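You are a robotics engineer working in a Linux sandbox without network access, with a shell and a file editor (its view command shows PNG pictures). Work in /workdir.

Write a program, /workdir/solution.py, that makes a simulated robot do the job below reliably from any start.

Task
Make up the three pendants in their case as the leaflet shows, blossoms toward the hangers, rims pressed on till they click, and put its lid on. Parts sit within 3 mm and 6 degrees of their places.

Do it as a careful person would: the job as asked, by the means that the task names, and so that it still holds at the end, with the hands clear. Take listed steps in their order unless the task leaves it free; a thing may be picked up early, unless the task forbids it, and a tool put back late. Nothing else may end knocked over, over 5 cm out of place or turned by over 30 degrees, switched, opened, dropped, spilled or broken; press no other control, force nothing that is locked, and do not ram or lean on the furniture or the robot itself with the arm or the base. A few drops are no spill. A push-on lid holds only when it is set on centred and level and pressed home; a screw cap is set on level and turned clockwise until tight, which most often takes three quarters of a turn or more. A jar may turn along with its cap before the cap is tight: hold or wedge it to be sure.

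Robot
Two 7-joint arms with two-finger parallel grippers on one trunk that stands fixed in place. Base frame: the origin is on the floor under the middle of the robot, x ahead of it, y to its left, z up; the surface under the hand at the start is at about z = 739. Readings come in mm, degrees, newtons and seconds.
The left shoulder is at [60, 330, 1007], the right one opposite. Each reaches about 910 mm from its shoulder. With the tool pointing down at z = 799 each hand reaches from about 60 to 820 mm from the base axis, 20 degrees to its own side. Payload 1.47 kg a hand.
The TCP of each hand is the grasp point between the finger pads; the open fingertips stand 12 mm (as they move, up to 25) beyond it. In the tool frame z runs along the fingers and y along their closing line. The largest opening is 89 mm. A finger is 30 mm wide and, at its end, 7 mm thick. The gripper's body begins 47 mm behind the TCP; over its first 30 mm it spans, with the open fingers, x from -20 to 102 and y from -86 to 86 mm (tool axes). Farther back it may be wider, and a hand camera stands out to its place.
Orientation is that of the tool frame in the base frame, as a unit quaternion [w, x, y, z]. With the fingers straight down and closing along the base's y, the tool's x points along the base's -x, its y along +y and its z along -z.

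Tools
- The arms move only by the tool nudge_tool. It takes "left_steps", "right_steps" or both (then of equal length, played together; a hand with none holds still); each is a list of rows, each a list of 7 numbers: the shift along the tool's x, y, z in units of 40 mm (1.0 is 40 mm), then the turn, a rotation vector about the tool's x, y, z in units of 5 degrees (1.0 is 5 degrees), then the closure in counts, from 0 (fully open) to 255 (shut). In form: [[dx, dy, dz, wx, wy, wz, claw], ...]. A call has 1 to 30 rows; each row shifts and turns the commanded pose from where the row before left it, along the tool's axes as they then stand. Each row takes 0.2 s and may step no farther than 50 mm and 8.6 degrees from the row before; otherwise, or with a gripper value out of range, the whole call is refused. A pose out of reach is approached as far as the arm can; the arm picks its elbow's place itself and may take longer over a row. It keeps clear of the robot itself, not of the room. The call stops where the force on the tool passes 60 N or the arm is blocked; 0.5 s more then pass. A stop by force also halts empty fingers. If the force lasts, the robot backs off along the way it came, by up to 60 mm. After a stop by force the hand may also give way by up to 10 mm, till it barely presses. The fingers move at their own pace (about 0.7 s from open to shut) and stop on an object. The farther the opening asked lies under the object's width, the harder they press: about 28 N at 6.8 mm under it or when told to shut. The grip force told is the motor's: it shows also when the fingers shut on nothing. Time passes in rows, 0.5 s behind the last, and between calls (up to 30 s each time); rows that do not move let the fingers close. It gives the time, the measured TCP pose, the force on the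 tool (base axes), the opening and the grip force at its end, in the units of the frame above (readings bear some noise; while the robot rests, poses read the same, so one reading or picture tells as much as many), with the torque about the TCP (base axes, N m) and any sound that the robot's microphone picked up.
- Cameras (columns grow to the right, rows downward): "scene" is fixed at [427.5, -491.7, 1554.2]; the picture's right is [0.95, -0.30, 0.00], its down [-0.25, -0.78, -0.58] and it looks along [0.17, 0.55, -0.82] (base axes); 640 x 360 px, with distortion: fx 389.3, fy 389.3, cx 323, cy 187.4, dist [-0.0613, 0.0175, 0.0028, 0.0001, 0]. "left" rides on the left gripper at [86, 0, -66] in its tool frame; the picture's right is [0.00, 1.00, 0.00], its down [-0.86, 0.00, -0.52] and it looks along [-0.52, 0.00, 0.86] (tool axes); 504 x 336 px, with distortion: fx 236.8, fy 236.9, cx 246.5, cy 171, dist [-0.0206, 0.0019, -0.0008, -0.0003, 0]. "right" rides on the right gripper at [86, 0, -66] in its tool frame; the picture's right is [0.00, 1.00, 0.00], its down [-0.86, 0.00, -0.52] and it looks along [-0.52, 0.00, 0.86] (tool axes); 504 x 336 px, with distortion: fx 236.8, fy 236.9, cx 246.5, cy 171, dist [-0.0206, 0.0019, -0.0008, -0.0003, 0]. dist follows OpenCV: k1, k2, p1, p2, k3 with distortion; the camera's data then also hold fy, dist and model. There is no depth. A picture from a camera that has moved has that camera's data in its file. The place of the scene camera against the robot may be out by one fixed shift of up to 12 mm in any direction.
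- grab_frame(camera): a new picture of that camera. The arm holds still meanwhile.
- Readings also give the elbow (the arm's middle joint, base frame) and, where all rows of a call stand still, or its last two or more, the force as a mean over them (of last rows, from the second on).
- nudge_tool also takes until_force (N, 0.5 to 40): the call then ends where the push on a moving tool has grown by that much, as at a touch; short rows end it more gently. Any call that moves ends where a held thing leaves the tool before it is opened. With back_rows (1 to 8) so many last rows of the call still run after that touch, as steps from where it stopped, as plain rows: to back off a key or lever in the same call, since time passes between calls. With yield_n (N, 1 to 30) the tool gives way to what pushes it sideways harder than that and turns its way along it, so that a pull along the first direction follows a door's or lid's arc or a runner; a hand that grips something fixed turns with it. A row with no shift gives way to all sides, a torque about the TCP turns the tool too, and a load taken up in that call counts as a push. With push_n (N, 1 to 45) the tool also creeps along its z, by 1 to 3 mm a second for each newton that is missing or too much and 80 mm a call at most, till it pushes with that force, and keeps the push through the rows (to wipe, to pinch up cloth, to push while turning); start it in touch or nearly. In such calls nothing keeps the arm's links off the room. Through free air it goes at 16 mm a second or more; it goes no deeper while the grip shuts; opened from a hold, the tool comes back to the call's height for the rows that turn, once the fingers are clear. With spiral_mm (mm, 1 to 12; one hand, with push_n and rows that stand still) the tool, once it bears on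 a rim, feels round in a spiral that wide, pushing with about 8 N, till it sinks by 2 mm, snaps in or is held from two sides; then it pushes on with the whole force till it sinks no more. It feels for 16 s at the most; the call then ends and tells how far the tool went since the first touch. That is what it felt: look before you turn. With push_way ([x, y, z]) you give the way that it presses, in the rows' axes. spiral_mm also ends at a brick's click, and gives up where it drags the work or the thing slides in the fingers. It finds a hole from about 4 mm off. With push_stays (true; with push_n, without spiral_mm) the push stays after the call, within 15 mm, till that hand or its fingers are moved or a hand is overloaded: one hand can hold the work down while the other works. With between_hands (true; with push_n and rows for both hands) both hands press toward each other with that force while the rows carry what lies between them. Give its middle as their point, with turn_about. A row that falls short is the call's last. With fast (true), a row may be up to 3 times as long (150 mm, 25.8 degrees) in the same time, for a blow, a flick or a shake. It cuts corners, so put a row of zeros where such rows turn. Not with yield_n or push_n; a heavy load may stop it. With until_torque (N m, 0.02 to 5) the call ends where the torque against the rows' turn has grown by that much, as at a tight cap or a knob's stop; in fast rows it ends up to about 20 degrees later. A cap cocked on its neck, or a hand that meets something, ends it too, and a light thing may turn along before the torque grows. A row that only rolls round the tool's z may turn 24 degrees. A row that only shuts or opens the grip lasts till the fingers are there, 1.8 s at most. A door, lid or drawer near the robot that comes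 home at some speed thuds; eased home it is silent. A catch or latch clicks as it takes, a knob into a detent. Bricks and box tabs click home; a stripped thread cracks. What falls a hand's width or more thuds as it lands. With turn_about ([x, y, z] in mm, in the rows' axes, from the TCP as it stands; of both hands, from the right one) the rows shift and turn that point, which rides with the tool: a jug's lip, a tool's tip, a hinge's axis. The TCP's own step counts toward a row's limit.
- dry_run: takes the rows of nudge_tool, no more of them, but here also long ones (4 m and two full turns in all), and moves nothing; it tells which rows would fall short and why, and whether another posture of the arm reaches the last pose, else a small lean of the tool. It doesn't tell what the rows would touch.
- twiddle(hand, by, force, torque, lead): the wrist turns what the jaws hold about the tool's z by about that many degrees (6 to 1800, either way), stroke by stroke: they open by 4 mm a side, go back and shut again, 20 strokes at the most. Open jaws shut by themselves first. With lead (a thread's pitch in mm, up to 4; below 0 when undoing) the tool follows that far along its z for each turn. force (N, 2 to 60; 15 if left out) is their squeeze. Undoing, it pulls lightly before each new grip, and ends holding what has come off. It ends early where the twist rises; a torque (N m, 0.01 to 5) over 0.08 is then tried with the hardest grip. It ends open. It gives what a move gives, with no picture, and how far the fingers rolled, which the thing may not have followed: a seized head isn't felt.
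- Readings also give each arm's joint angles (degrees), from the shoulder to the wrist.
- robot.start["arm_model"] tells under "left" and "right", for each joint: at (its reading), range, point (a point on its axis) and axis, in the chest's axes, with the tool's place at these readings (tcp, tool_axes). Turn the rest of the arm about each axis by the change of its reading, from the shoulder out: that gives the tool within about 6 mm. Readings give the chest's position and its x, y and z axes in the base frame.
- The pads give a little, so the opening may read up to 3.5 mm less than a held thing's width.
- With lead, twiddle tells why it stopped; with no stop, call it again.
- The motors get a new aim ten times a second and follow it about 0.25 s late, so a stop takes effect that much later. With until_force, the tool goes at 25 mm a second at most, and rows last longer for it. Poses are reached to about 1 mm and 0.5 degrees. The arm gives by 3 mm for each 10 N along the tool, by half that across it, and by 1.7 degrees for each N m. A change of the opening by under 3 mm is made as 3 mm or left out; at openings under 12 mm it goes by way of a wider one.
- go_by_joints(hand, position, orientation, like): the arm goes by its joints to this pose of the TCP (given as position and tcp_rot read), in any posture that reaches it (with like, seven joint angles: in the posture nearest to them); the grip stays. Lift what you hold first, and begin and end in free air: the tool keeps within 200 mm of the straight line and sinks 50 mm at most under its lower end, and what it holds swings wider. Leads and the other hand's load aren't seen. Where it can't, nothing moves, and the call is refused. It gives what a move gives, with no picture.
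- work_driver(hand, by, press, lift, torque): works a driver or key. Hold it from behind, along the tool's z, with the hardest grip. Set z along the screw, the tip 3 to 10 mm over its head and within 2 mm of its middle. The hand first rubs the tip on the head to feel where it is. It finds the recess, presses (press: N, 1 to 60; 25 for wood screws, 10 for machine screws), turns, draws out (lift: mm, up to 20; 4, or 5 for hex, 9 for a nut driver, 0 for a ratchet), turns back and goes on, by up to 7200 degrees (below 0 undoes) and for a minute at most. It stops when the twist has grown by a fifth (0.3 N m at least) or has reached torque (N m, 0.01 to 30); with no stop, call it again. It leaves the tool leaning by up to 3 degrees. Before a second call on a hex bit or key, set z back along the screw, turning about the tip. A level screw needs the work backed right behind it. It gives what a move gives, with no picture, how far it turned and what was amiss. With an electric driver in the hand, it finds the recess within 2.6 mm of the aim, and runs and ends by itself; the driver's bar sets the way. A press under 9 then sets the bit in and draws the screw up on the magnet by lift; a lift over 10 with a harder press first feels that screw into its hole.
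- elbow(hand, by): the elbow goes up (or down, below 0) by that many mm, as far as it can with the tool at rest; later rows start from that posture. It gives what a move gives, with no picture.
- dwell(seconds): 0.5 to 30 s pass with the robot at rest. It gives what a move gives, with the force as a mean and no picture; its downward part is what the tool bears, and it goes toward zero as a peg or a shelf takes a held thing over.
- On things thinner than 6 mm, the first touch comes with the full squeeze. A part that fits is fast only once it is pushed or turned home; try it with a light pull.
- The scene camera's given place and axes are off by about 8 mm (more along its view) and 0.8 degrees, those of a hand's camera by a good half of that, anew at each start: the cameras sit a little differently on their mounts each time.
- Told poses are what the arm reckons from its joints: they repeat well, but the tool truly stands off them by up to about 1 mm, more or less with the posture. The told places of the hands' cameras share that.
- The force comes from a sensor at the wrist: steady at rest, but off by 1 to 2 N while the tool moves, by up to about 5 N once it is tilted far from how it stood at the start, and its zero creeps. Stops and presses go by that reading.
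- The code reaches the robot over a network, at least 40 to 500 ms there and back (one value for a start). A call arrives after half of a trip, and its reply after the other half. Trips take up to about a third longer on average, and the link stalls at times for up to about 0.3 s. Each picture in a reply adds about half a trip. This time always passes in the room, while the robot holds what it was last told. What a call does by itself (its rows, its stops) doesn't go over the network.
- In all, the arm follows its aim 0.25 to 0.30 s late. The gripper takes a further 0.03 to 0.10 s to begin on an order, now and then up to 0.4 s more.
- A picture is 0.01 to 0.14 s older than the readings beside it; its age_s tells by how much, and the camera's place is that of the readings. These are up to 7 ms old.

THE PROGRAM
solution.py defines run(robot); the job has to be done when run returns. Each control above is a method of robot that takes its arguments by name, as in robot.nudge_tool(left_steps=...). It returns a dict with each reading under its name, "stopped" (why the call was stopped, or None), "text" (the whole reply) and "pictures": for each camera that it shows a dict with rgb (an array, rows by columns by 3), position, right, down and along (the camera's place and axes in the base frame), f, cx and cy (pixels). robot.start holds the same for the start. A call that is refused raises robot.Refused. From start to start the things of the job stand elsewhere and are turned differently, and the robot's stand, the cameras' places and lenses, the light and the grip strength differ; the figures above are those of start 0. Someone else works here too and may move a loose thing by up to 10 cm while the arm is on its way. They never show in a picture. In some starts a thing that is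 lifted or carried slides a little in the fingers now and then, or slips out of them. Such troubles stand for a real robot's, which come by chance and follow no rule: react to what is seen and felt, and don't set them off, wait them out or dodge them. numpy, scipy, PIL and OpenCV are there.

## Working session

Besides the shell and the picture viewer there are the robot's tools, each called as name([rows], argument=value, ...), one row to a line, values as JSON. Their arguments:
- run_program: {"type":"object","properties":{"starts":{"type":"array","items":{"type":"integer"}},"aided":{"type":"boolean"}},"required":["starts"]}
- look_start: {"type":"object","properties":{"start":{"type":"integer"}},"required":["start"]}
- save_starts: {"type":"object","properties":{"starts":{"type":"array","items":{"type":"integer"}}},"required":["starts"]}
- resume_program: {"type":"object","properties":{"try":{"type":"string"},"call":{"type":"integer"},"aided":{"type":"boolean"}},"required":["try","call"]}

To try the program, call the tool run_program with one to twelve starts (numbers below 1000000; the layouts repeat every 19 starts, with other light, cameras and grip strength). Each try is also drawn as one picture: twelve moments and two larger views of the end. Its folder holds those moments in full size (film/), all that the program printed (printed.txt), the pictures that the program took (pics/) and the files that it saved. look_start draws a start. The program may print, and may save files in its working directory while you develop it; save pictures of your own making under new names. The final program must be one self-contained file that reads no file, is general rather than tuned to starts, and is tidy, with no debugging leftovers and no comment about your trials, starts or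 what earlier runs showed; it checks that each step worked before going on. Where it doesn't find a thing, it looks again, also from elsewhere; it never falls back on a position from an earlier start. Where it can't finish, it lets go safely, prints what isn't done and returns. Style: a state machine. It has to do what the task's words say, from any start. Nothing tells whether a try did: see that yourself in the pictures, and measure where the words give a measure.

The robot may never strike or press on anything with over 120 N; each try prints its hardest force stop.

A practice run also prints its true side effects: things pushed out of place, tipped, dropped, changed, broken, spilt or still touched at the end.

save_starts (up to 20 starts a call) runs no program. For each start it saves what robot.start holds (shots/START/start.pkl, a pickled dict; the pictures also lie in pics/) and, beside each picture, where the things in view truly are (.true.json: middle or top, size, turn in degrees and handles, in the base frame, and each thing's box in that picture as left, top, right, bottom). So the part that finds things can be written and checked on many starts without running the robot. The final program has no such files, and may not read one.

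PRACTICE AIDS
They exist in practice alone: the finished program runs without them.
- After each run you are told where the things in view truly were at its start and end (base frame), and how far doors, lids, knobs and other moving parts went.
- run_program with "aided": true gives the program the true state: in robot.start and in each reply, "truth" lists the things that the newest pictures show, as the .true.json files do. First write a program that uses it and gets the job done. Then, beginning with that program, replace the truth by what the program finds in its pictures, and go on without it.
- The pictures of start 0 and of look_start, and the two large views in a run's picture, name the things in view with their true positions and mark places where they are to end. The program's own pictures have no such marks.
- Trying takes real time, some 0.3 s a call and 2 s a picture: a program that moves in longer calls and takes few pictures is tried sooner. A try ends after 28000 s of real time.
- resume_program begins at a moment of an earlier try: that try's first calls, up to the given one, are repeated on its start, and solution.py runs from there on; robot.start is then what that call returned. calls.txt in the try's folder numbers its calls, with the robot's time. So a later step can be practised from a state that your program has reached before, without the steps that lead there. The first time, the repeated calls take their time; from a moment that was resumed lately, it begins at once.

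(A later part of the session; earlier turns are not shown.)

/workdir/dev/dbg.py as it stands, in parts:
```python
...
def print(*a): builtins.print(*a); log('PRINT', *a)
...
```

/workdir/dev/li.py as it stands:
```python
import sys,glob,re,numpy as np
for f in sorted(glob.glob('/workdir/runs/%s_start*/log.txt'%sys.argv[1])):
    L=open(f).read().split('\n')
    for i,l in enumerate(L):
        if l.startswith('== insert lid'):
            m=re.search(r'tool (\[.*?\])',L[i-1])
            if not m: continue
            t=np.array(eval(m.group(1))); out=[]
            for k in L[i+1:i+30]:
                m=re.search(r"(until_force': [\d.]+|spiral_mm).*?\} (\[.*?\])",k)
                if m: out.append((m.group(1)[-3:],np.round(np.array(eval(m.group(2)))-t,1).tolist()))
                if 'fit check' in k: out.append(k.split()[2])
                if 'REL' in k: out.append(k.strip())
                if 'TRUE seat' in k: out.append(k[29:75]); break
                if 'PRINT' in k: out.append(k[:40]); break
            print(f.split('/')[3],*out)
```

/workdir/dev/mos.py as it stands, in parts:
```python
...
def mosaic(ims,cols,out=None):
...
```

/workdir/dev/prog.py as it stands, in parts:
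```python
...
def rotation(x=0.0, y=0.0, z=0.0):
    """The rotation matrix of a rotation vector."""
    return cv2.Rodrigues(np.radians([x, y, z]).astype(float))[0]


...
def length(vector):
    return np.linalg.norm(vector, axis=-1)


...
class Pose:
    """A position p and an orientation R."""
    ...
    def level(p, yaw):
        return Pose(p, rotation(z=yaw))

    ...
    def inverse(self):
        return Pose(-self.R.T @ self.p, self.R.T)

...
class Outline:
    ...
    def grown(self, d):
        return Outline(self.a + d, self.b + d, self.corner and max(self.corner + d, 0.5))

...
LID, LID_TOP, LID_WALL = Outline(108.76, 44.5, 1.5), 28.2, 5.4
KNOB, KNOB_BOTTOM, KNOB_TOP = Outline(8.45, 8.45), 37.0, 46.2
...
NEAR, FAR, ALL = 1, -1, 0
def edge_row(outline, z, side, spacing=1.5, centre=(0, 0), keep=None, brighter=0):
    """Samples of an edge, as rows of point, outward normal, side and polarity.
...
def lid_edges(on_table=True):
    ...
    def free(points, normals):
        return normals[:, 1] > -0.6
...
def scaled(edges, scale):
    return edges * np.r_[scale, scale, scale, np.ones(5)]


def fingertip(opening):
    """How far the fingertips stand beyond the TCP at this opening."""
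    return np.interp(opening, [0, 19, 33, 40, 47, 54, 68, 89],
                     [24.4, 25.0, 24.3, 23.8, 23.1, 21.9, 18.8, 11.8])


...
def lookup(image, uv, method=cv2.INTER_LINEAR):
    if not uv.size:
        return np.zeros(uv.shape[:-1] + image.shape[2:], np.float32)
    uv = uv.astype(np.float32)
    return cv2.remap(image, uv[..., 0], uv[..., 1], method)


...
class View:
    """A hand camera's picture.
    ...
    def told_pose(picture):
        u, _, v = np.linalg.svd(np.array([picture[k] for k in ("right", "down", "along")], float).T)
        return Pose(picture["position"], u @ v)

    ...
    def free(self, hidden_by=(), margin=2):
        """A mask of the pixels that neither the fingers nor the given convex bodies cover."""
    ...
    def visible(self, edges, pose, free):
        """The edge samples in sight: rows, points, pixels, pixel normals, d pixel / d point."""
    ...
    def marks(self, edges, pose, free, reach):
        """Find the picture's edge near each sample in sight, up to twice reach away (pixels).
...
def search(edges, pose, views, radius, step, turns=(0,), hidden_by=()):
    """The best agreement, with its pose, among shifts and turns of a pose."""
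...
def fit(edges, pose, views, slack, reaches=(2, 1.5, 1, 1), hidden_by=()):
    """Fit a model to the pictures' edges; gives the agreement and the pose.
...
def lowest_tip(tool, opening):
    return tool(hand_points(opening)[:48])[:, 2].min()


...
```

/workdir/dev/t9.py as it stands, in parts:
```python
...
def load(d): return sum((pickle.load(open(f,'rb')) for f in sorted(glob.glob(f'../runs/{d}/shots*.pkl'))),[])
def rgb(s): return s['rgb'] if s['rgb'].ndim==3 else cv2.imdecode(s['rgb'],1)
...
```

```bash
cd /workdir/dev; grep -nE "== look|plan |ERR|fit refind_held|fit look|PRINT|shot|ident|calib " ../runs/029_start204/log.txt | awk '/plan .* rim/{f=1} f' | cut -c1-170 | head -120
```

```text
505:    plan oval rim right roll -58 grip 90 tilt 0 h 3.2 cost 0.6 turn 180 spot None 
506:== look oval rim
510:    shot 63
511:    ident [705.0, -187.0, 738.0] so31 sr24 ss21 go12 gr11 gs 8 ro56 rr35 rs27
512:    fit look 0.48 [704.74, -188.42, 738.22] yaw 48.8 tilt 0.0 moved [-0.01, 0.01, -0.05] 0.0
513:    ERR look oval rim ([-0.3, -0.4], 0.2, 2.8, 'tilt', 0.0, 0)
520:    shot 64
521:    fit refind_held 0.31 [704.86, -188.88, 758.07] yaw 45.8 tilt 0.5 moved [0.07, -0.19, -0.25] 1.0
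522:    fit refind_held 0.29 [704.09, -188.26, 756.76] yaw 45.0 tilt 0.4 moved [0.0, -0.27, -0.06] 2.2
523:    fit refind_held 0.27 [703.35, -187.53, 755.35] yaw 42.8 tilt 0.4 moved [-0.04, -0.24, 0.03] 0.0
524:    fit refind_held 0.26 [702.53, -186.64, 754.03] yaw 41.0 tilt 0.0 moved [-0.86, 0.65, 0.21] -1.9
525:    fit refind_held 0.19 [702.71, -187.24, 752.37] yaw 49.3 tilt 0.0 moved [-0.68, 0.05, 0.05] -1.5
526:    fit refind_held 0.13 [706.36, -187.31, 750.83] yaw 44.0 tilt 0.2 moved [0.17, -0.02, 0.01] -0.8
527:    ERR held oval rim excess 0.2 ([-0.2, -0.9], 0.1, -0.2, 'tilt', 0.5, 0) [0.56, 0.09, 27.44]
530:    shot 65
531:    fit refind_held 0.42 [545.65, 43.83, 789.9] yaw 86.2 tilt 0.3 moved [0.21, -0.11, -0.16] -1.5
532:    fit refind_held 0.39 [544.79, 43.54, 788.56] yaw 88.0 tilt 0.2 moved [0.04, 0.3, 0.0] -1.8
533:    fit refind_held 0.38 [543.87, 43.17, 787.3] yaw 90.3 tilt 0.2 moved [-0.87, 0.62, 0.24] -1.4
534:    fit refind_held 0.31 [543.87, 43.6, 785.7] yaw 78.6 tilt 0.2 moved [-0.88, 0.36, 0.13] -1.2
535:    fit refind_held 0.2 [544.69, 42.52, 784.14] yaw 90.9 tilt 0.3 moved [-0.06, -0.02, 0.08] -0.9
536:    fit refind_held 0.2 [547.18, 44.13, 782.46] yaw 84.7 tilt 0.3 moved [-0.37, 0.19, -0.1] 1.0
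541:    ERR held oval rim excess 0.2 ([-0.3, -0.2], -0.1, 0.2, 'tilt', 0.3, 0) [0.07, 0.21, 27.6]
553:    shot 66
555:    shot 67
560:    ERR check oval rim ([-0.3, -0.2], -0.7, 0.6, 'tilt', 2.0, 0)
567:    shot 68
569:    shot 69
576:    plan round rim right roll -1 grip 180 tilt 0 h 3.2 cost 0.0 turn 120 spot None 
577:== look round rim
579:    shot 70
580:    ident [627.0, -321.0, 738.0] so24 sr26 ss19 go 9 gr11 gs 8 ro30 rr48 rs22
581:    fit look 0.41 [627.87, -321.68, 737.79] yaw 0.0 tilt 0.0 moved [0.01, 0.15, -0.03] 0.0
582:    ERR look round rim ([-0.1, 0.3], -0.2, 0.0, 'tilt', 0.0, 0)
589:    shot 71
590:    fit refind_held 0.15 [627.85, -321.12, 757.46] yaw -0.0 tilt 0.4 moved [0.08, -0.17, -0.13] -0.0
591:    fit refind_held 0.14 [626.7, -321.15, 756.06] yaw -0.0 tilt 0.2 moved [0.32, -0.19, -0.03] -0.0
592:    fit refind_held 0.13 [625.57, -321.55, 754.83] yaw 0.0 tilt 0.4 moved [-0.8, 0.81, 0.24] 0.0
593:    fit refind_held 0.12 [625.84, -322.51, 753.15] yaw -0.0 tilt 0.1 moved [-0.54, -0.16, 0.06] -0.0
594:    fit refind_held 0.16 [630.35, -319.74, 751.41] yaw 0.0 tilt 0.3 moved [1.18, -0.19, -0.19] 0.0
595:    fit refind_held 0.17 [629.13, -321.07, 750.02] yaw 0.0 tilt 0.1 moved [-0.05, -0.11, -0.07] 0.0
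596:PRINT pick: the round rim does not sit right in the fingers
609:    shot 72
611:    shot 73
618:    plan round rim right roll -1 grip 180 tilt 0 h 3.2 cost 0.0 turn 120 spot None 
619:== look round rim
621:    shot 74
622:    ident [628.0, -322.0, 738.0] so21 sr24 ss18 go10 gr11 gs 8 ro30 rr48 rs23
623:    fit look 0.41 [628.35, -321.58, 737.9] yaw 0.0 tilt 0.0 moved [0.01, 0.07, -0.0] 0.0
624:    ERR look round rim ([0.4, 0.4], -0.1, 0.0, 'tilt', 0.0, 0)
631:    shot 75
632:    fit refind_held 0.15 [628.43, -321.65, 757.58] yaw 0.0 tilt 0.5 moved [0.48, -0.1, -0.21] 0.0
633:    fit refind_held 0.12 [628.1, -322.69, 756.38] yaw -0.0 tilt 0.2 moved [0.14, 0.26, 0.08] -0.0
634:    fit refind_held 0.12 [626.32, -322.86, 754.93] yaw -0.0 tilt 0.3 moved [-0.23, 0.08, 0.13] -0.0
635:    fit refind_held 0.13 [626.7, -322.35, 753.29] yaw -0.0 tilt 0.1 moved [0.14, -0.11, -0.01] -0.0
636:    fit refind_held 0.15 [630.56, -319.97, 751.57] yaw 0.0 tilt 0.5 moved [1.21, 0.18, -0.23] 0.0
637:    fit refind_held 0.17 [629.49, -321.07, 750.1] yaw -0.0 tilt 0.3 moved [0.14, -0.23, -0.2] -0.0
638:PRINT pick: the round rim does not sit right in the fingers
651:    shot 76
653:    shot 77
660:    plan round rim right roll -1 grip 180 tilt 0 h 3.2 cost 0.0 turn 120 spot None 
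661:== look round rim
663:    shot 78
664:    ident [629.0, -321.0, 738.0] so23 sr26 ss18 go 9 gr11 gs 8 ro31 rr47 rs23
665:    fit look 0.4 [628.78, -321.5, 737.74] yaw 0.0 tilt 0.0 moved [-0.02, -0.01, -0.07] 0.0
666:    ERR look round rim ([-0.2, -0.5], -0.3, 0.0, 'tilt', 0.0, 0)
673:    shot 79
674:    fit refind_held 0.16 [629.16, -321.52, 757.58] yaw 0.0 tilt 0.7 moved [0.58, 0.02, -0.26] 0.0
675:    fit refind_held 0.16 [628.06, -321.57, 756.31] yaw 0.0 tilt 0.4 moved [0.18, -0.02, -0.03] 0.0
676:    fit refind_held 0.15 [626.78, -321.53, 755.04] yaw 0.0 tilt 0.1 moved [-0.4, 0.01, 0.2] 0.0
677:    fit refind_held 0.14 [627.3, -322.14, 753.29] yaw -0.0 tilt 0.1 moved [0.12, 0.1, -0.05] -0.0
678:    fit refind_held 0.09 [629.96, -320.35, 751.87] yaw -0.0 tilt 0.1 moved [-0.02, 0.49, 0.03] -0.0
679:    fit refind_held 0.16 [630.55, -321.36, 750.22] yaw 0.0 tilt 0.0 moved [0.56, 0.19, -0.12] 0.0
680:PRINT pick: the round rim does not sit right in the fingers
690:    plan square rim left roll 18 grip 90 tilt 0 h 3.2 cost 0.2 turn 180 spot None 
691:== look square rim
695:    shot 80
696:    ident [422.0, 180.0, 738.0] so27 sr26 ss38 go10 gr10 gs15 ro36 rr34 rs56
697:    fit look 0.47 [418.63, 180.85, 738.14] yaw 85.5 tilt 0.0 moved [-0.69, -0.0, 0.01] -0.0
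698:    ERR look square rim ([-3.4, 0.9], 0.1, -0.5, 'tilt', 0.0, 0)
705:PRINT pick: the fingers did not close on the square rim
712:    shot 81
714:    shot 82
716:    shot 83
718:    shot 84
722:    plan square rim left roll 12 grip 90 tilt 0 h 3.2 cost 0.1 turn 180 spot None 
723:== look square rim
725:    shot 85
726:    ident [483.0, 197.0, 738.0] so24 sr25 ss36 go10 gr 8 gs14 ro34 rr34 rs59
727:    fit look 0.5 [482.91, 197.19, 737.84] yaw 83.9 tilt 0.0 moved [0.0, -0.03, -0.02] -0.2
728:    ERR look square rim ([-0.1, 0.2], -0.2, -0.1, 'tilt', 0.0, 0)
735:    shot 86
736:    fit refind_held 0.46 [482.63, 197.21, 757.95] yaw 84.0 tilt 0.0 moved [0.15, -0.2, 0.02] 0.1
737:    fit refind_held 0.44 [481.75, 197.41, 756.8] yaw 84.2 tilt 0.4 moved [-0.03, -0.0, 0.36] 0.3
738:    fit refind_held 0.33 [483.87, 197.62, 755.08] yaw 84.4 tilt 0.3 moved [-0.01, 0.21, 0.15] -1.5
739:    fit refind_held 0.34 [482.26, 198.11, 753.54] yaw 83.9 tilt 0.5 moved [0.48, 0.0, 0.11] 2.0
740:    fit refind_held 0.32 [480.97, 196.96, 752.15] yaw 87.0 tilt 0.7 moved [-0.81, 0.25, 0.21] 1.1
741:    fit refind_held 0.27 [483.45, 196.1, 750.3] yaw 84.4 tilt 0.5 moved [0.27, 0.09, -0.14] 2.5
742:    ERR held square rim excess -0.0 ([-0.4, 0.2], -0.0, 0.0, 'tilt', 0.0, 0) [-0.67, -0.43, 26.65]
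745:    shot 87
746:    fit refind_held 0.58 [535.01, -92.88, 791.0] yaw 85.9 tilt 0.1 moved [0.14, 0.04, 0.15] -0.1
747:    fit refind_held 0.57 [533.95, -92.88, 789.81] yaw 86.0 tilt 0.3 moved [0.49, 0.04, 0.46] -0.0
748:    fit refind_held 0.48 [532.76, -93.05, 788.36] yaw 86.1 tilt 0.4 moved [-0.7, -0.13, 0.51] -3.9
749:    fit refind_held 0.35 [534.46, -91.87, 786.43] yaw 85.5 tilt 0.3 moved [0.29, -0.35, 0.08] -0.5
750:    fit refind_held 0.36 [532.69, -91.47, 784.98] yaw 85.3 tilt 0.1 moved [-0.77, 0.04, 0.13] -0.6
751:    fit refind_held 0.31 [535.38, -93.99, 783.13] yaw 86.8 tilt 1.2 moved [-0.18, -0.37, -0.22] 0.9
756:    ERR held square rim excess -0.3 ([-1.0, 0.1], -1.0, -0.1, 'tilt', 0.1, 0) [-0.53, -0.48, 26.5]
767:    shot 88
769:    shot 89
774:    ERR check square rim ([-1.2, 0.8], -0.5, 0.7, 'tilt', 0.6, 0)
781:    shot 90
783:    shot 91
790:    plan round rim right roll -1 grip 180 tilt 0 h 3.2 cost 0.0 turn 120 spot None 
791:== look round rim
795:    shot 92
796:    ident [629.0, -321.0, 738.0] so21 sr23 ss18 go10 gr11 gs 8 ro30 rr48 rs22
797:    fit look 0.4 [629.21, -321.94, 737.65] yaw 0.0 tilt 0.0 moved [-0.02, 0.02, -0.12] 0.0
798:    ERR look round rim ([0.2, -0.9], -0.4, 0.0, 'tilt', 0.0, 0)
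805:    shot 93
806:    fit refind_held 0.18 [629.34, -321.67, 757.48] yaw 0.0 tilt 0.6 moved [0.33, 0.08, -0.17] 0.0
807:    fit refind_held 0.16 [628.28, -321.75, 756.22] yaw -0.0 tilt 0.3 moved [-0.03, -0.0, 0.07] -0.0
```

```bash
cd /workdir/dev; cat t9.py; cat mos.py; python3 - <<'E'
from t9 import *
S=load('029_start204')
a=[cv2.resize(rgb(S[i])[...,::-1][168:336,126:378],None,fx=3,fy=3,interpolation=cv2.INTER_CUBIC) for i in (64,65,71,86)]
cv2.imwrite('/workdir/view/a.png',np.vstack([np.hstack(a[:2]),np.hstack(a[2:])]))
E
```

```text
import pickle,prog
from prog import *
import glob
def load(d): return sum((pickle.load(open(f,'rb')) for f in sorted(glob.glob(f'../runs/{d}/shots*.pkl'))),[])
def rgb(s): return s['rgb'] if s['rgb'].ndim==3 else cv2.imdecode(s['rgb'],1)
def mk(s,m=None): return View(dict(s,rgb=rgb(s)),Pose(s['p'],s['R']),s['width'],s['mount'] if m is None else m)
import cv2,numpy as np,sys
def mosaic(ims,cols,out=None):
    h=max(i.shape[0] for i in ims); w=max(i.shape[1] for i in ims)
    rows=(len(ims)+cols-1)//cols
    M=np.zeros((rows*h,cols*w,3),np.uint8)
    for k,i in enumerate(ims):
        if i.ndim==2: i=cv2.cvtColor(i,cv2.COLOR_GRAY2BGR)
        M[k//cols*h:k//cols*h+i.shape[0],k%cols*w:k%cols*w+i.shape[1]]=i
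    if out: cv2.imwrite(out,M)
    return M
if __name__=='__main__':
    out,cols,sc=sys.argv[1],int(sys.argv[2]),float(sys.argv[3])
    mosaic([cv2.resize(cv2.imread(f),None,fx=sc,fy=sc,interpolation=cv2.INTER_CUBIC) for f in sys.argv[4:]],cols,out)
```

View /workdir/view/a.png

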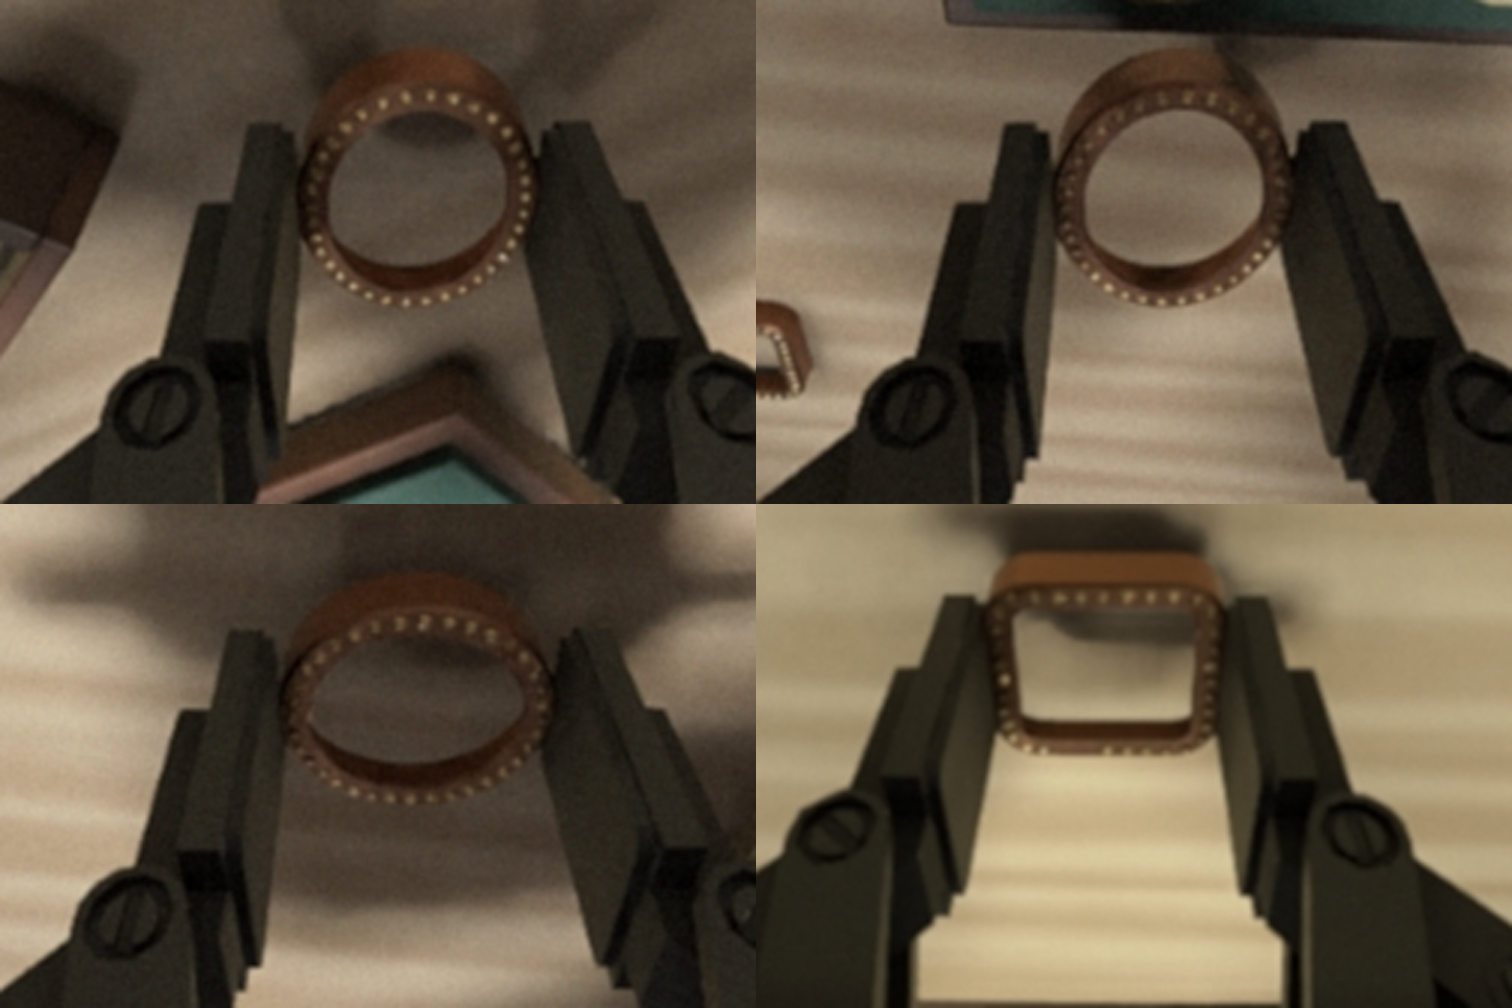

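```bash
cd /workdir/dev; cat ../runs/028_start203/pics/380_right.json; python3 li.py 029; python3 li.py 027; python3 li.py 023;  cat > rp.py <<'E'
"""Views from the pics of an unaided run"""
from t9 import *
import json
from PIL import Image
def picview(run,name,ref,opening):
    j=json.load(open(f'../runs/{run}/pics/{name}.json'))
    j['rgb']=np.array(Image.open(f'../runs/{run}/pics/{name}.png').convert('RGB'))
    T=Pose(ref['p'],ref['R']).inverse@View.told_pose(ref)
    return View(j,View.told_pose(j)@T.inverse,opening,ref['mount'])
def draw(v,edges,pose,k=2,col=(0,255,255),im=None):
    if im is None: im=cv2.resize(v.rgb[...,::-1].astype(np.uint8),None,fx=k,fy=k,interpolation=cv2.INTER_CUBIC)
    for u in v.visible(edges,pose,v.free())[2]: cv2.circle(im,tuple(np.round((u+.5)*k-.5).astype(int)),1,col,-1)
    return im
E
```

```text
{"position": [592.6, 25.0, 932.0], "right": [0.312, -0.95, -0.0076], "down": [-0.9233, -0.3051, 0.2331], "along": [-0.2237, -0.0657, -0.9724], "f": 236.8, "cx": 246.5, "cy": 171.0, "fy": 236.9, "dist": [-0.0206, 0.0019, -0.0008, -0.0003, 0], "model": "radial", "age_s": 0.09}029_start202 ('4.0', [-0.4, -0.1, 0.2]) (': 8', [-0.5, 0.1, 0.2]) (' 15', [-0.4, -0.3, -0.8]) 0.66 REL [0.2, -0.1, 0.2] -0.3 tilt 0.4  ([1.0, 0.0], 0.2, 0.0, 'tilt', 0.0, 0) [762.0
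029_start203 ('4.0', [-0.4, 0.1, 0.6]) (': 8', [-0.7, -0.1, 0.5]) (' 15', [-0.7, -0.5, -0.4]) 0.65 REL [0.7, -0.2, 0.8] -0.0 tilt 0.2  ([0.0, 0.0], 0.1, 0.0, 'tilt', 0.0, 0) [748.0
027_start74 ('4.0', [0.2, 0.5, 0.3]) (': 8', [-0.2, -0.2, 0.4]) (' 15', [-0.5, -0.1, 0.4]) 0.68 REL [0.3, -0.6, 0.5] 0.2 tilt 0.3  ([0.0, 0.0], -0.6, 0.0, 'tilt', 0.0, 0) [757.
027_start75 ('4.0', [0.4, 0.0, 0.9]) (': 8', [0.0, 0.2, 0.5]) (' 15', [-0.3, 0.4, 0.2]) 0.62 REL [-0.3, -0.1, 1.0] -0.1 tilt 0.8  ([-1.0, 0.0], -0.2, 0.0, 'tilt', 0.0, 0) [759
027_start77 ('4.0', [0.3, 0.4, 0.6]) (': 8', [-0.1, 0.3, 0.6]) (' 15', [0.0, 0.3, 0.6]) 0.63 REL [-0.1, -0.2, 0.9] 0.0 tilt 1.0  ([0.0, 0.0], -0.6, 0.0, 'tilt', 0.0, 0) [764.
027_start81 ('4.0', [0.5, -0.3, 0.8]) (': 8', [0.0, -0.4, 0.7]) (' 15', [0.0, -0.4, 0.8]) 0.66 REL [0.5, 0.6, 0.9] 0.1 tilt 0.7  ([0.0, 0.0], 0.3, 0.0, 'tilt', 0.0, 0) [750.0
027_start84 ('4.0', [0.8, 0.8, 0.5]) (': 8', [-0.0, 0.4, 0.5]) (' 15', [0.5, 0.4, 0.6]) 0.54 REL [-0.3, 0.3, 1.0] -0.1 tilt 0.9  ([0.0, 0.0], -0.2, 0.0, 'tilt', 0.0, 0) [756.
027_start86 ('4.0', [-0.2, 0.7, 0.6]) (': 8', [-0.4, 0.2, 0.6]) (' 15', [-0.6, -0.2, 0.3]) 0.59 REL [0.1, -0.2, 0.9] 0.1 tilt 0.1  ([1.0, 0.0], -0.3, 0.0, 'tilt', 0.0, 0) [757.
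027_start90 ('4.0', [0.8, 0.4, 0.7]) (': 8', [-0.3, 0.3, 0.5]) (' 15', [-0.5, 0.2, 0.5]) 0.64 REL [0.2, -0.6, 0.5] 0.1 tilt 0.5  ([-1.0, 0.0], -0.3, 0.0, 'tilt', 0.0, 0) [754
023_start57 ('4.0', [0.0, -0.7, 0.8]) (': 8', [-0.2, -0.2, 0.8]) (' 15', [-0.2, -0.5, -1.7]) 0.64 REL [0.4, 0.1, 0.6] -0.2 tilt 0.3  ([0.0, 0.0], -0.0, 0.0, 'tilt', 0.0, 0) [754.
023_start59 ('4.0', [0.3, -0.4, 0.8]) (': 8', [-0.0, -0.3, 0.7]) (' 15', [-0.0, -0.2, 0.8]) 0.62 REL [0.1, -0.4, 0.9] -0.2 tilt 0.1  ([-1.0, 1.0], -0.0, 0.0, 'tilt', 0.0, 0) [763
023_start60 ('4.0', [0.4, -0.1, 0.4]) (': 8', [-0.6, -0.7, 0.3]) (' 15', [-0.5, -0.7, 0.2]) 0.67 REL [0.1, -0.4, 0.5] 0.0 tilt 0.5  ([0.0, 1.0], -0.3, 0.0, 'tilt', 0.0, 0) [762.
023_start61 ('4.0', [-0.0, 0.3, 0.2]) (': 8', [-0.5, 0.2, 0.3]) (' 15', [-0.4, 0.3, 0.2]) 0.67 REL [0.4, -0.1, 0.6] 0.1 tilt 0.5  ([0.0, -1.0], -0.2, 0.0, 'tilt', 0.0, 0) [754
023_start63 ('4.0', [-0.1, -0.2, 0.6]) (': 8', [-0.6, -0.4, 0.6]) (' 15', [-0.3, -0.5, -0.0]) 0.66 REL [0.6, -0.2, 0.5] 0.0 tilt 0.7  ([-1.0, 0.0], -0.2, 0.0, 'tilt', 0.0, 0) [749
023_start64 ('4.0', [-0.1, -0.3, 0.7]) (': 8', [-0.6, -0.1, 0.7]) (' 15', [-0.9, 0.2, 0.8]) 0.63 REL [-0.6, -0.6, 1.1] -0.0 tilt 0.6  ([0.0, 0.0], -0.2, 0.0, 'tilt', 0.0, 0) [752.
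```

```bash
cd /workdir/dev; ls ../runs/028_start204/pics | grep png | tail -18 | tr '\n' ' '; cat > l2.py <<'E'
from rp import *
from mos import mosaic
S=load('029_start203'); ref=[s for s in S if s['hand']=='right'][-1]; sc=ref['scale']; z=ref['z']
print('z',z,'scale',sc)
ims=[]
E=scaled(lid_edges(False),sc); 
for n in ['378','380','403','405','429','432']:
    v=picview('028_start203',n+'_right',ref,17)
    t=v.tool
    # initial: level lid with knob between fingertips
    pitch=t.tilt; edge=np.interp(pitch,[0,10,25,45],[0,6,11.5,15])
    mid=t([-edge,0,fingertip(17)]); zz=lowest_tip(t,17)-(LID_TOP*sc+2.5)
    c=[]
    for dy in (-15,0,15):
      for tl in (-4,0,4):
        p=Pose.level([*mid[:2],zz],t.yaw+90+dy)
        piv=p([0,0,41]); R=rotation(*(t.R[:,1]*tl)); p=Pose(piv+R@(p.p-piv),R@p.R)
        _,p=search(E,p,[v],2.8,0.7,np.arange(-3,3.1,.5))
        c.append(fit(E,p,[v],(2,2,5,3),(3,2,1.5,1,1)))
    c.sort(key=lambda e:-e[0])
    for s,p in c[:2]:
        h=t.inverse@p
        print(n,'tool',t.p.round(1),'yaw %.1f tilt %.1f'%(t.yaw,t.tilt),'score %.2f'%s,'lid',p.p.round(1),'yaw %.1f tilt %.1f'%(p.yaw,p.tilt),'held',h.p.round(1))
    ims.append(draw(v,E,c[0][1],1))
mosaic(ims,2,'/workdir/view/a.png')
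E
python3 l2.py
```

```text
321_right.png 326_left.png 332_left.png 334_left.png 342_left.png 344_left.png 347_left.png 349_left.png 353_right.png 360_right.png 362_right.png 375_right.png 377_right.png 379_right.png 385_right.png 387_right.png 396_right.png 398_right.png z 733.4166460444033 scale 0.997090291109118
378 tool [753.9 -34.3 810. ] yaw -148.5 tilt 17.6 score 0.44 lid [753.7 -36.  750. ] yaw -73.7 tilt 1.4 held [-19.1   1.3  56.9]
378 tool [753.9 -34.3 810. ] yaw -148.5 tilt 17.6 score 0.35 lid [756.3 -33.2 751.1] yaw -74.2 tilt 5.7 held [-15.4   0.3  56.9]
380 tool [533.3   6.8 842.6] yaw -161.8 tilt 17.6 score 0.50 lid [532.5   7.5 783.7] yaw -87.3 tilt 2.2 held [-18.4  -0.6  56. ]
380 tool [533.3   6.8 842.6] yaw -161.8 tilt 17.6 score 0.46 lid [535.9   7.8 784.3] yaw -87.3 tilt 5.8 held [-15.    0.1  56.4]
403 tool [757.7 -32.8 809. ] yaw -145.6 tilt 18.0 score 0.34 lid [757.5 -33.3 750.6] yaw -71.1 tilt 1.5 held [-18.5   0.2  55.4]
403 tool [757.7 -32.8 809. ] yaw -145.6 tilt 18.0 score 0.34 lid [757.5 -33.3 750.6] yaw -71.1 tilt 1.6 held [-18.4   0.3  55.4]
405 tool [532.3   7.1 842.3] yaw -162.0 tilt 17.7 score 0.48 lid [529.2   3.2 783.2] yaw -87.1 tilt 4.3 held [-21.9   2.7  55.1]
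405 tool [532.3   7.1 842.3] yaw -162.0 tilt 17.7 score 0.48 lid [529.    8.6 783.1] yaw -87.1 tilt 4.2 held [-20.5  -2.5  55.6]
429 tool [758.9 -32.9 812.3] yaw -158.4 tilt 18.2 score 0.42 lid [755.2 -35.7 753.8] yaw -68.4 tilt 5.7 held [-22.5   1.2  54.2]
429 tool [758.9 -32.9 812.3] yaw -158.4 tilt 18.2 score 0.38 lid [758.1 -32.6 754.1] yaw -68.3 tilt 0.5 held [-18.8  -0.5  55.1]
432 tool [527.7  18.8 844.9] yaw -175.5 tilt 17.6 score 0.59 lid [521.5  18.8 786.6] yaw -85.4 tilt 0.1 held [-23.5  -0.4  53.7]
432 tool [527.7  18.8 844.9] yaw -175.5 tilt 17.6 score 0.55 lid [526.7  19.  786.6] yaw -85.5 tilt 0.3 held [-18.5  -0.1  55.2]
```

View /workdir/view/a.png

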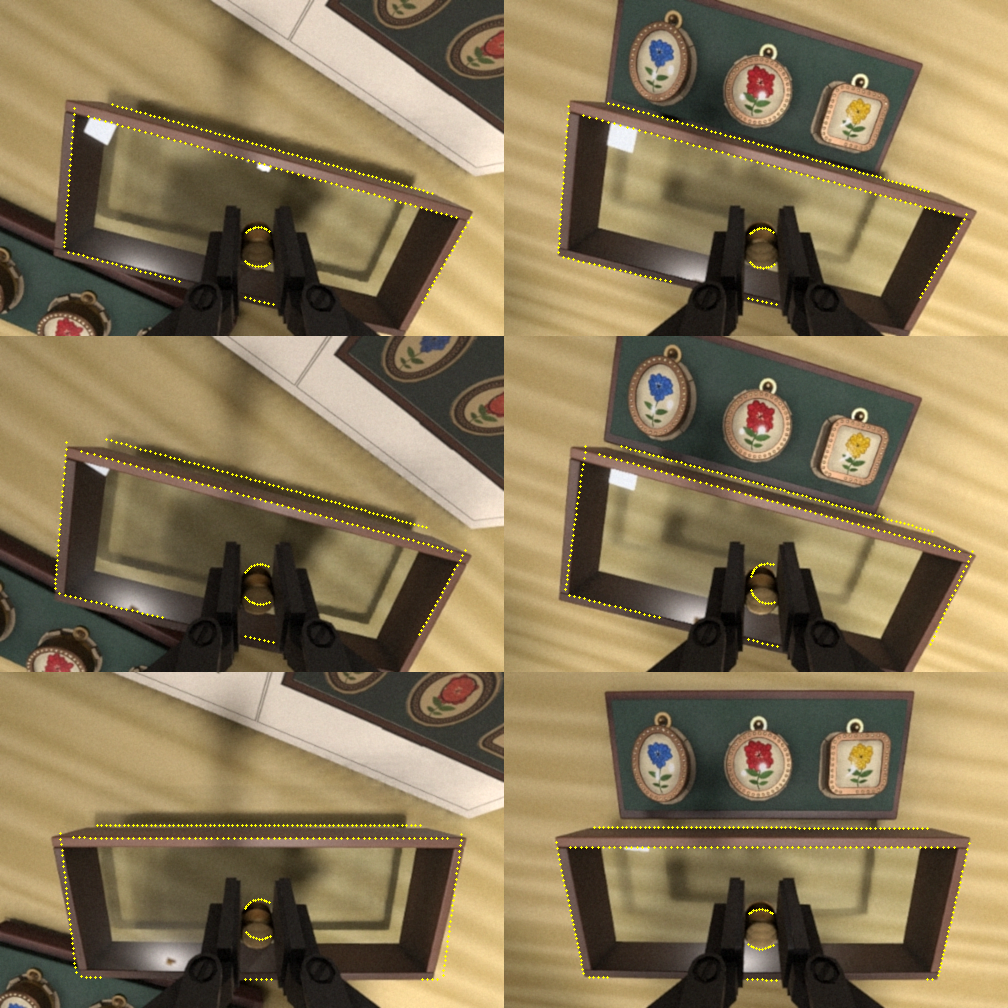

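```bash
cd /workdir/dev; cat > l3.py <<'E'
from rp import *
from mos import mosaic
ims=[]
for run,names,p0 in (('203',['371','397','423'],[(753,-35,106),(754,-35,108),(755,-35,110)]),('204',['353','379'],[(753,-18,-76),(753,-18,-76)])):
    S=load('029_start'+run); ref=[s for s in S if s['hand']=='right'][-1]; sc=ref['scale']; z=ref['z']
    E=scaled(lid_edges(True),sc)
    for n,q in zip(names,p0):
        v=picview('028_start'+run,n+'_right',ref,66)
        c=[]
        for dx in (-6,-3,0,3,6):
          for dy in (-6,-3,0,3,6):
            p=Pose.level([q[0]+dx,q[1]+dy,z],q[2])
            _,p=search(E,p,[v],1.4,0.7,np.arange(-4,4.1,.5))
            s,p=fit(E,p,[v],(3,.3,0,4),(1.5,1,1))
            c.append((s,p))
        c.sort(key=lambda e:-e[0]); u=[]
        for s,p in c:
            if all(length(p.p-b.p)>2 for _,b in u): u.append((s,p))
        print(run,n,[(round(s,2),p.p.round(1).tolist(),round(p.yaw,1)) for s,p in u[:3]])
        ims.append(draw(v,E,u[0][1],2)[130:560,150:900])
mosaic(ims,2,'/workdir/view/a.png')
E
python3 l3.py
```

```text
203 371 [(np.float64(0.46), [753.5, -34.0, 734.0], np.float64(106.2)), (np.float64(0.4), [757.8, -32.7, 733.9], np.float64(106.1)), (np.float64(0.38), [754.2, -36.2, 734.1], np.float64(106.2))]
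203 397 [(np.float64(0.45), [753.1, -34.7, 733.6], np.float64(109.3)), (np.float64(0.41), [757.4, -33.2, 733.5], np.float64(109.2)), (np.float64(0.37), [754.0, -37.2, 733.9], np.float64(109.3))]
203 423 [(np.float64(0.47), [757.9, -33.0, 733.7], np.float64(111.7)), (np.float64(0.47), [753.8, -34.6, 733.7], np.float64(111.6)), (np.float64(0.37), [750.7, -35.9, 733.6], np.float64(111.6))]
204 353 [(np.float64(0.42), [753.0, -18.0, 738.1], np.float64(-75.8)), (np.float64(0.41), [757.9, -16.7, 738.0], np.float64(-75.8)), (np.float64(0.33), [752.2, -15.5, 737.9], np.float64(-75.7))]
204 379 [(np.float64(0.47), [754.0, -17.6, 738.1], np.float64(-75.4)), (np.float64(0.42), [758.4, -16.5, 737.9], np.float64(-75.5)), (np.float64(0.38), [753.4, -14.9, 738.4], np.float64(-75.4))]
```

View /workdir/view/a.png

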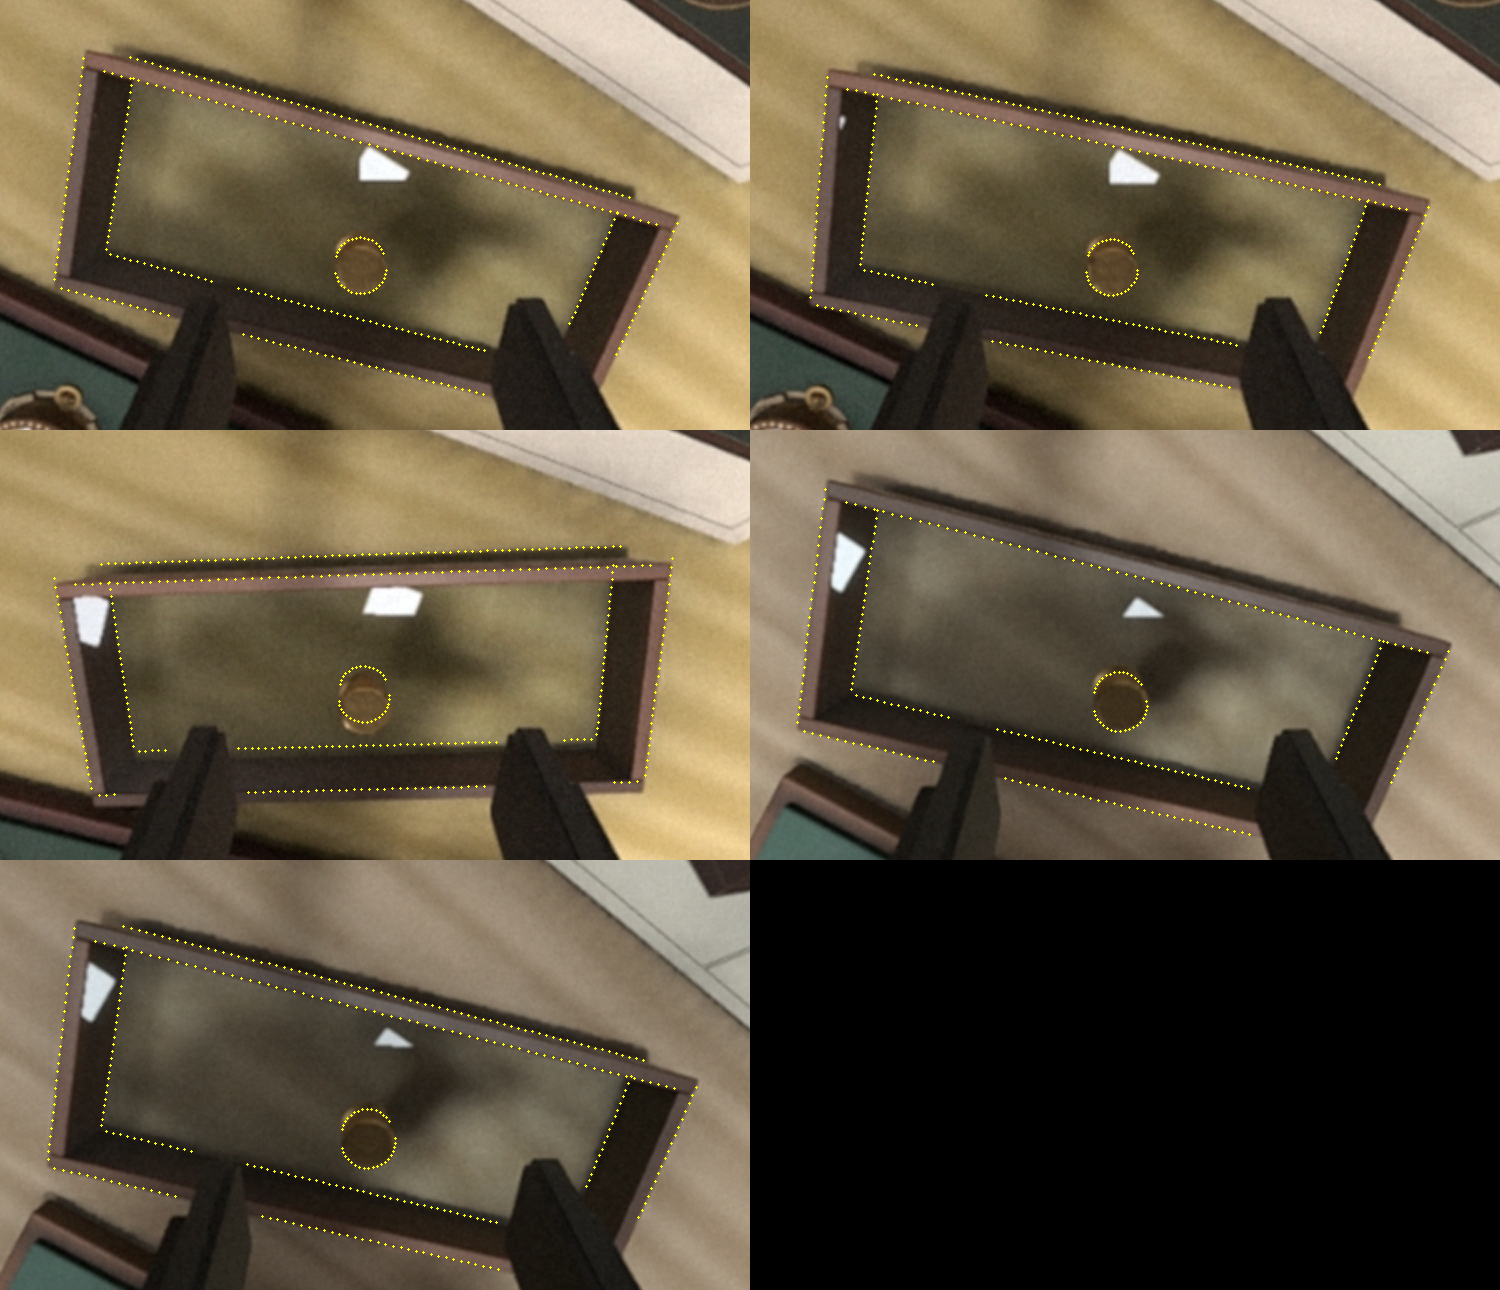

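```bash
cd /workdir/dev; cat > collect.py <<'E'
from t9 import *
import os
out=[]
for d in sorted(glob.glob('../runs/*_start*')):
    n=os.path.basename(d)
    if int(n[:3])<12 or not glob.glob(d+'/shots*.pkl'): continue
    try: S=load(n)
    except Exception as e: print(n,e); continue
    for i,s in enumerate(S):
        if s['tag'] in('look','pick','aim','check') and s.get('truth'): s['id']=(n,i); out.append(s)
pickle.dump(out,open('all.pkl','wb')); print(len(out),len({s['id'][0] for s in out}), sum(s['thing']=='lid' for s in out))
E
python3 collect.py; nproc; python3 - <<'E'
import pickle
S=pickle.load(open('/workdir/dev/all.pkl','rb'))
s=[s for s in S if s['thing']=='lid'][-3]
print(s.keys(),s['tag']); print([t for t in s['truth'] if 'lid' in t['name'] or 'pendant case' in t['name']])
E
```

```text
2188 42 203
2
dict_keys(['position', 'right', 'down', 'along', 'f', 'cx', 'cy', 'fy', 'dist', 'model', 'age_s', 'rgb', 'tag', 'thing', 'done', 'hand', 'p', 'R', 'width', 'mount', 'held', 'last', 'poses', 'truth', 'z', 'scale', 'case', 'id']) aim
[{'name': 'pendant case', 'centre': [612.0, 33.0, 746.0], 'size': [219.0, 92.0, 25.0], 'yaw': -87.0, 'tilt': 0, 'foot_top_z': [733.0, 758.0]}, {'name': 'glazed case lid', 'centre': [532.0, 6.0, 808.0], 'size': [217.0, 89.0, 47.0], 'yaw': 93.0, 'tilt': 0, 'foot_top_z': [785.0, 832.0]}]
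```

```bash
cd /workdir/dev; cat > l4.py <<'E'
from rp import *
S=[s for s in pickle.load(open('all.pkl','rb')) if s['thing']=='lid']
inner=LID.grown(-LID_WALL)
R=dict(ob=edge_row(LID,0.0,NEAR,3.0,keep=straight),otF=edge_row(LID.grown(-0.2),LID_TOP,FAR,3.0,keep=straight),otN=edge_row(LID.grown(-0.2),LID_TOP,NEAR,3.0,keep=straight),
 itN=edge_row(inner,LID_TOP-0.2,NEAR,3.0,keep=straight),itF=edge_row(inner,LID_TOP-0.2,FAR,3.0,keep=straight),ib=edge_row(inner.grown(0.15),0.0,FAR,3.0,keep=straight),
 kF=edge_row(KNOB,KNOB_TOP-0.2,FAR),kN=edge_row(KNOB,KNOB_BOTTOM,NEAR))
D=[]
for s in S:
    q=[t for t in s['truth'] if t['name']=='glazed case lid'][0]
    if q['tilt']>2: continue
    v=mk(s); p=Pose.level([*q['centre'][:2],q['centre'][2]-q['size'][2]/2],q['yaw'])
    E=scaled(np.vstack([r for k,r in R.items() if not(k=='ib' and s['tag']=='check')]),s['scale'])
    _,p=search(E,p,[v],1.0,0.5,(-.5,0,.5)); sc,p=fit(E,p,[v],(1,1,0.5,1),(1.5,1,1))
    D.append((s,p,sc))
pickle.dump([(s,p.p,p.R) for s,p,_ in D],open('lids.pkl','wb'))
for tag in ('look','pick','aim','check'):
    print(tag,sum(s['tag']==tag for s,_,_ in D))
    for k,r in R.items():
        a=[];pol=[];off=[]
        for s,p,_ in D:
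            if s['tag']!=tag: continue
            v=mk(s); E=scaled(r,s['scale']); e,pts,uv,ac,sl=v.visible(E,p,v.free())
            if len(uv)<8: continue
            f=lookup(v.edges,uv[None])[0]; x,y=ac.T
            a.append((f[:,0]*(x*x-y*y)+f[:,1]*2*x*y).mean())
            rise=sum(lookup(g,uv[None])[0].sum(1)*ac[:,i] for i,g in enumerate(v.gradient)); pol.append((rise>0).mean())
            m=v.marks(E,p,v.free(),1); off.append(np.median(m[4]))
        if a: print('  ',k,len(a),'agree',np.percentile(a,[0,10,50,90]).round(2),'outside brighter',np.percentile(pol,[0,10,50,90,100]).round(2),'off',np.percentile(off,[10,50,90]).round(2))
E
python3 l4.py
```

```text
look 45
   ob 11 agree [0.36 0.47 0.57 0.74] outside brighter [0.01 0.01 0.03 0.89 0.93] off [-0.08  0.63  0.75]
   otF 44 agree [0.65 0.72 0.77 0.82] outside brighter [0.53 0.68 1.   1.   1.  ] off [-0.07 -0.01  0.05]
   otN 15 agree [0.62 0.63 0.7  0.82] outside brighter [0.   0.   0.04 0.11 0.35] off [-0.32 -0.21 -0.09]
   itN 28 agree [0.46 0.58 0.67 0.74] outside brighter [0.07 0.15 0.22 0.44 0.84] off [-0.16 -0.06  0.06]
   itF 44 agree [0.55 0.64 0.77 0.84] outside brighter [0.72 0.89 0.94 1.   1.  ] off [0.06 0.13 0.24]
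   ib 44 agree [0.21 0.26 0.45 0.58] outside brighter [0.   0.02 0.16 0.43 0.6 ] off [-0.33 -0.2  -0.09]
   kF 44 agree [0.16 0.31 0.43 0.57] outside brighter [0.   0.   0.42 1.   1.  ] off [-1.08 -0.6  -0.29]
   kN 44 agree [0.2  0.28 0.37 0.5 ] outside brighter [0.   0.15 0.48 0.73 0.94] off [-0.26  0.25  0.61]
pick 43
   ob 30 agree [0.37 0.42 0.57 0.69] outside brighter [0.1  0.15 0.5  0.95 1.  ] off [0.15 0.43 0.64]
   otF 43 agree [0.72 0.77 0.83 0.86] outside brighter [0.44 0.55 0.97 1.   1.  ] off [-0.13 -0.06  0.  ]
   otN 30 agree [0.6  0.68 0.77 0.82] outside brighter [0.   0.   0.08 0.25 0.61] off [-0.53 -0.38 -0.2 ]
   itN 37 agree [0.61 0.64 0.72 0.76] outside brighter [0.04 0.13 0.24 0.38 0.49] off [-0.05  0.03  0.14]
   itF 43 agree [0.47 0.66 0.77 0.83] outside brighter [0.72 0.75 0.99 1.   1.  ] off [0.04 0.17 0.55]
   ib 43 agree [0.55 0.68 0.74 0.79] outside brighter [0.   0.   0.05 0.09 0.18] off [-0.13 -0.03  0.05]
   kF 43 agree [0.17 0.36 0.53 0.68] outside brighter [0.  0.  0.3 1.  1. ] off [-1.19 -0.39 -0.08]
   kN 43 agree [0.25 0.46 0.6  0.67] outside brighter [0.  0.  0.  0.  0.1] off [0.09 0.46 0.65]
aim 42
   ob 28 agree [0.47 0.52 0.6  0.75] outside brighter [0.21 0.31 0.53 0.94 1.  ] off [0.13 0.32 0.54]
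   otF 42 agree [0.75 0.8  0.84 0.86] outside brighter [0.63 0.8  1.   1.   1.  ] off [-0.15 -0.05  0.  ]
   otN 28 agree [0.53 0.69 0.78 0.84] outside brighter [0.   0.   0.03 0.2  0.42] off [-0.45 -0.25 -0.1 ]
   itN 36 agree [0.48 0.57 0.73 0.78] outside brighter [0.04 0.18 0.26 0.59 0.84] off [-0.14  0.    0.06]
   itF 42 agree [0.58 0.66 0.77 0.83] outside brighter [0.66 0.78 0.93 1.   1.  ] off [-0.04  0.13  0.48]
   ib 42 agree [0.69 0.71 0.76 0.83] outside brighter [0.   0.   0.05 0.09 0.13] off [-0.1  -0.    0.11]
   kF 42 agree [0.27 0.4  0.53 0.67] outside brighter [0.   0.01 0.52 1.   1.  ] off [-0.84 -0.46 -0.08]
   kN 42 agree [0.17 0.37 0.57 0.7 ] outside brighter [0.  0.  0.  0.4 0.9] off [-0.02  0.27  0.59]
check 64
   ob 29 agree [0.23 0.64 0.8  0.85] outside brighter [0.   0.   0.   0.02 0.5 ] off [-0.03  0.06  0.41]
   otF 64 agree [0.61 0.74 0.82 0.85] outside brighter [0.61 0.93 1.   1.   1.  ] off [-0.07 -0.02  0.07]
   otN 29 agree [0.54 0.57 0.63 0.68] outside brighter [0.04 0.06 0.17 0.77 1.  ] off [-1.06 -0.83  0.27]
   itN 32 agree [0.63 0.67 0.78 0.85] outside brighter [0.85 0.88 1.   1.   1.  ] off [-0.01  0.22  0.57]
   itF 64 agree [0.49 0.71 0.79 0.84] outside brighter [0.77 0.89 0.99 1.   1.  ] off [0.   0.06 0.19]
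   ib 64 agree [0.11 0.19 0.35 0.49] outside brighter [0.   0.02 0.09 0.35 0.48] off [-0.5   0.43  1.25]
   kF 64 agree [0.11 0.21 0.38 0.55] outside brighter [0.   0.11 0.24 0.57 0.89] off [-1.06 -0.29  0.13]
   kN 64 agree [0.13 0.27 0.42 0.54] outside brighter [0.13 0.53 0.78 0.94 1.  ] off [-0.4   0.02  0.41]
```

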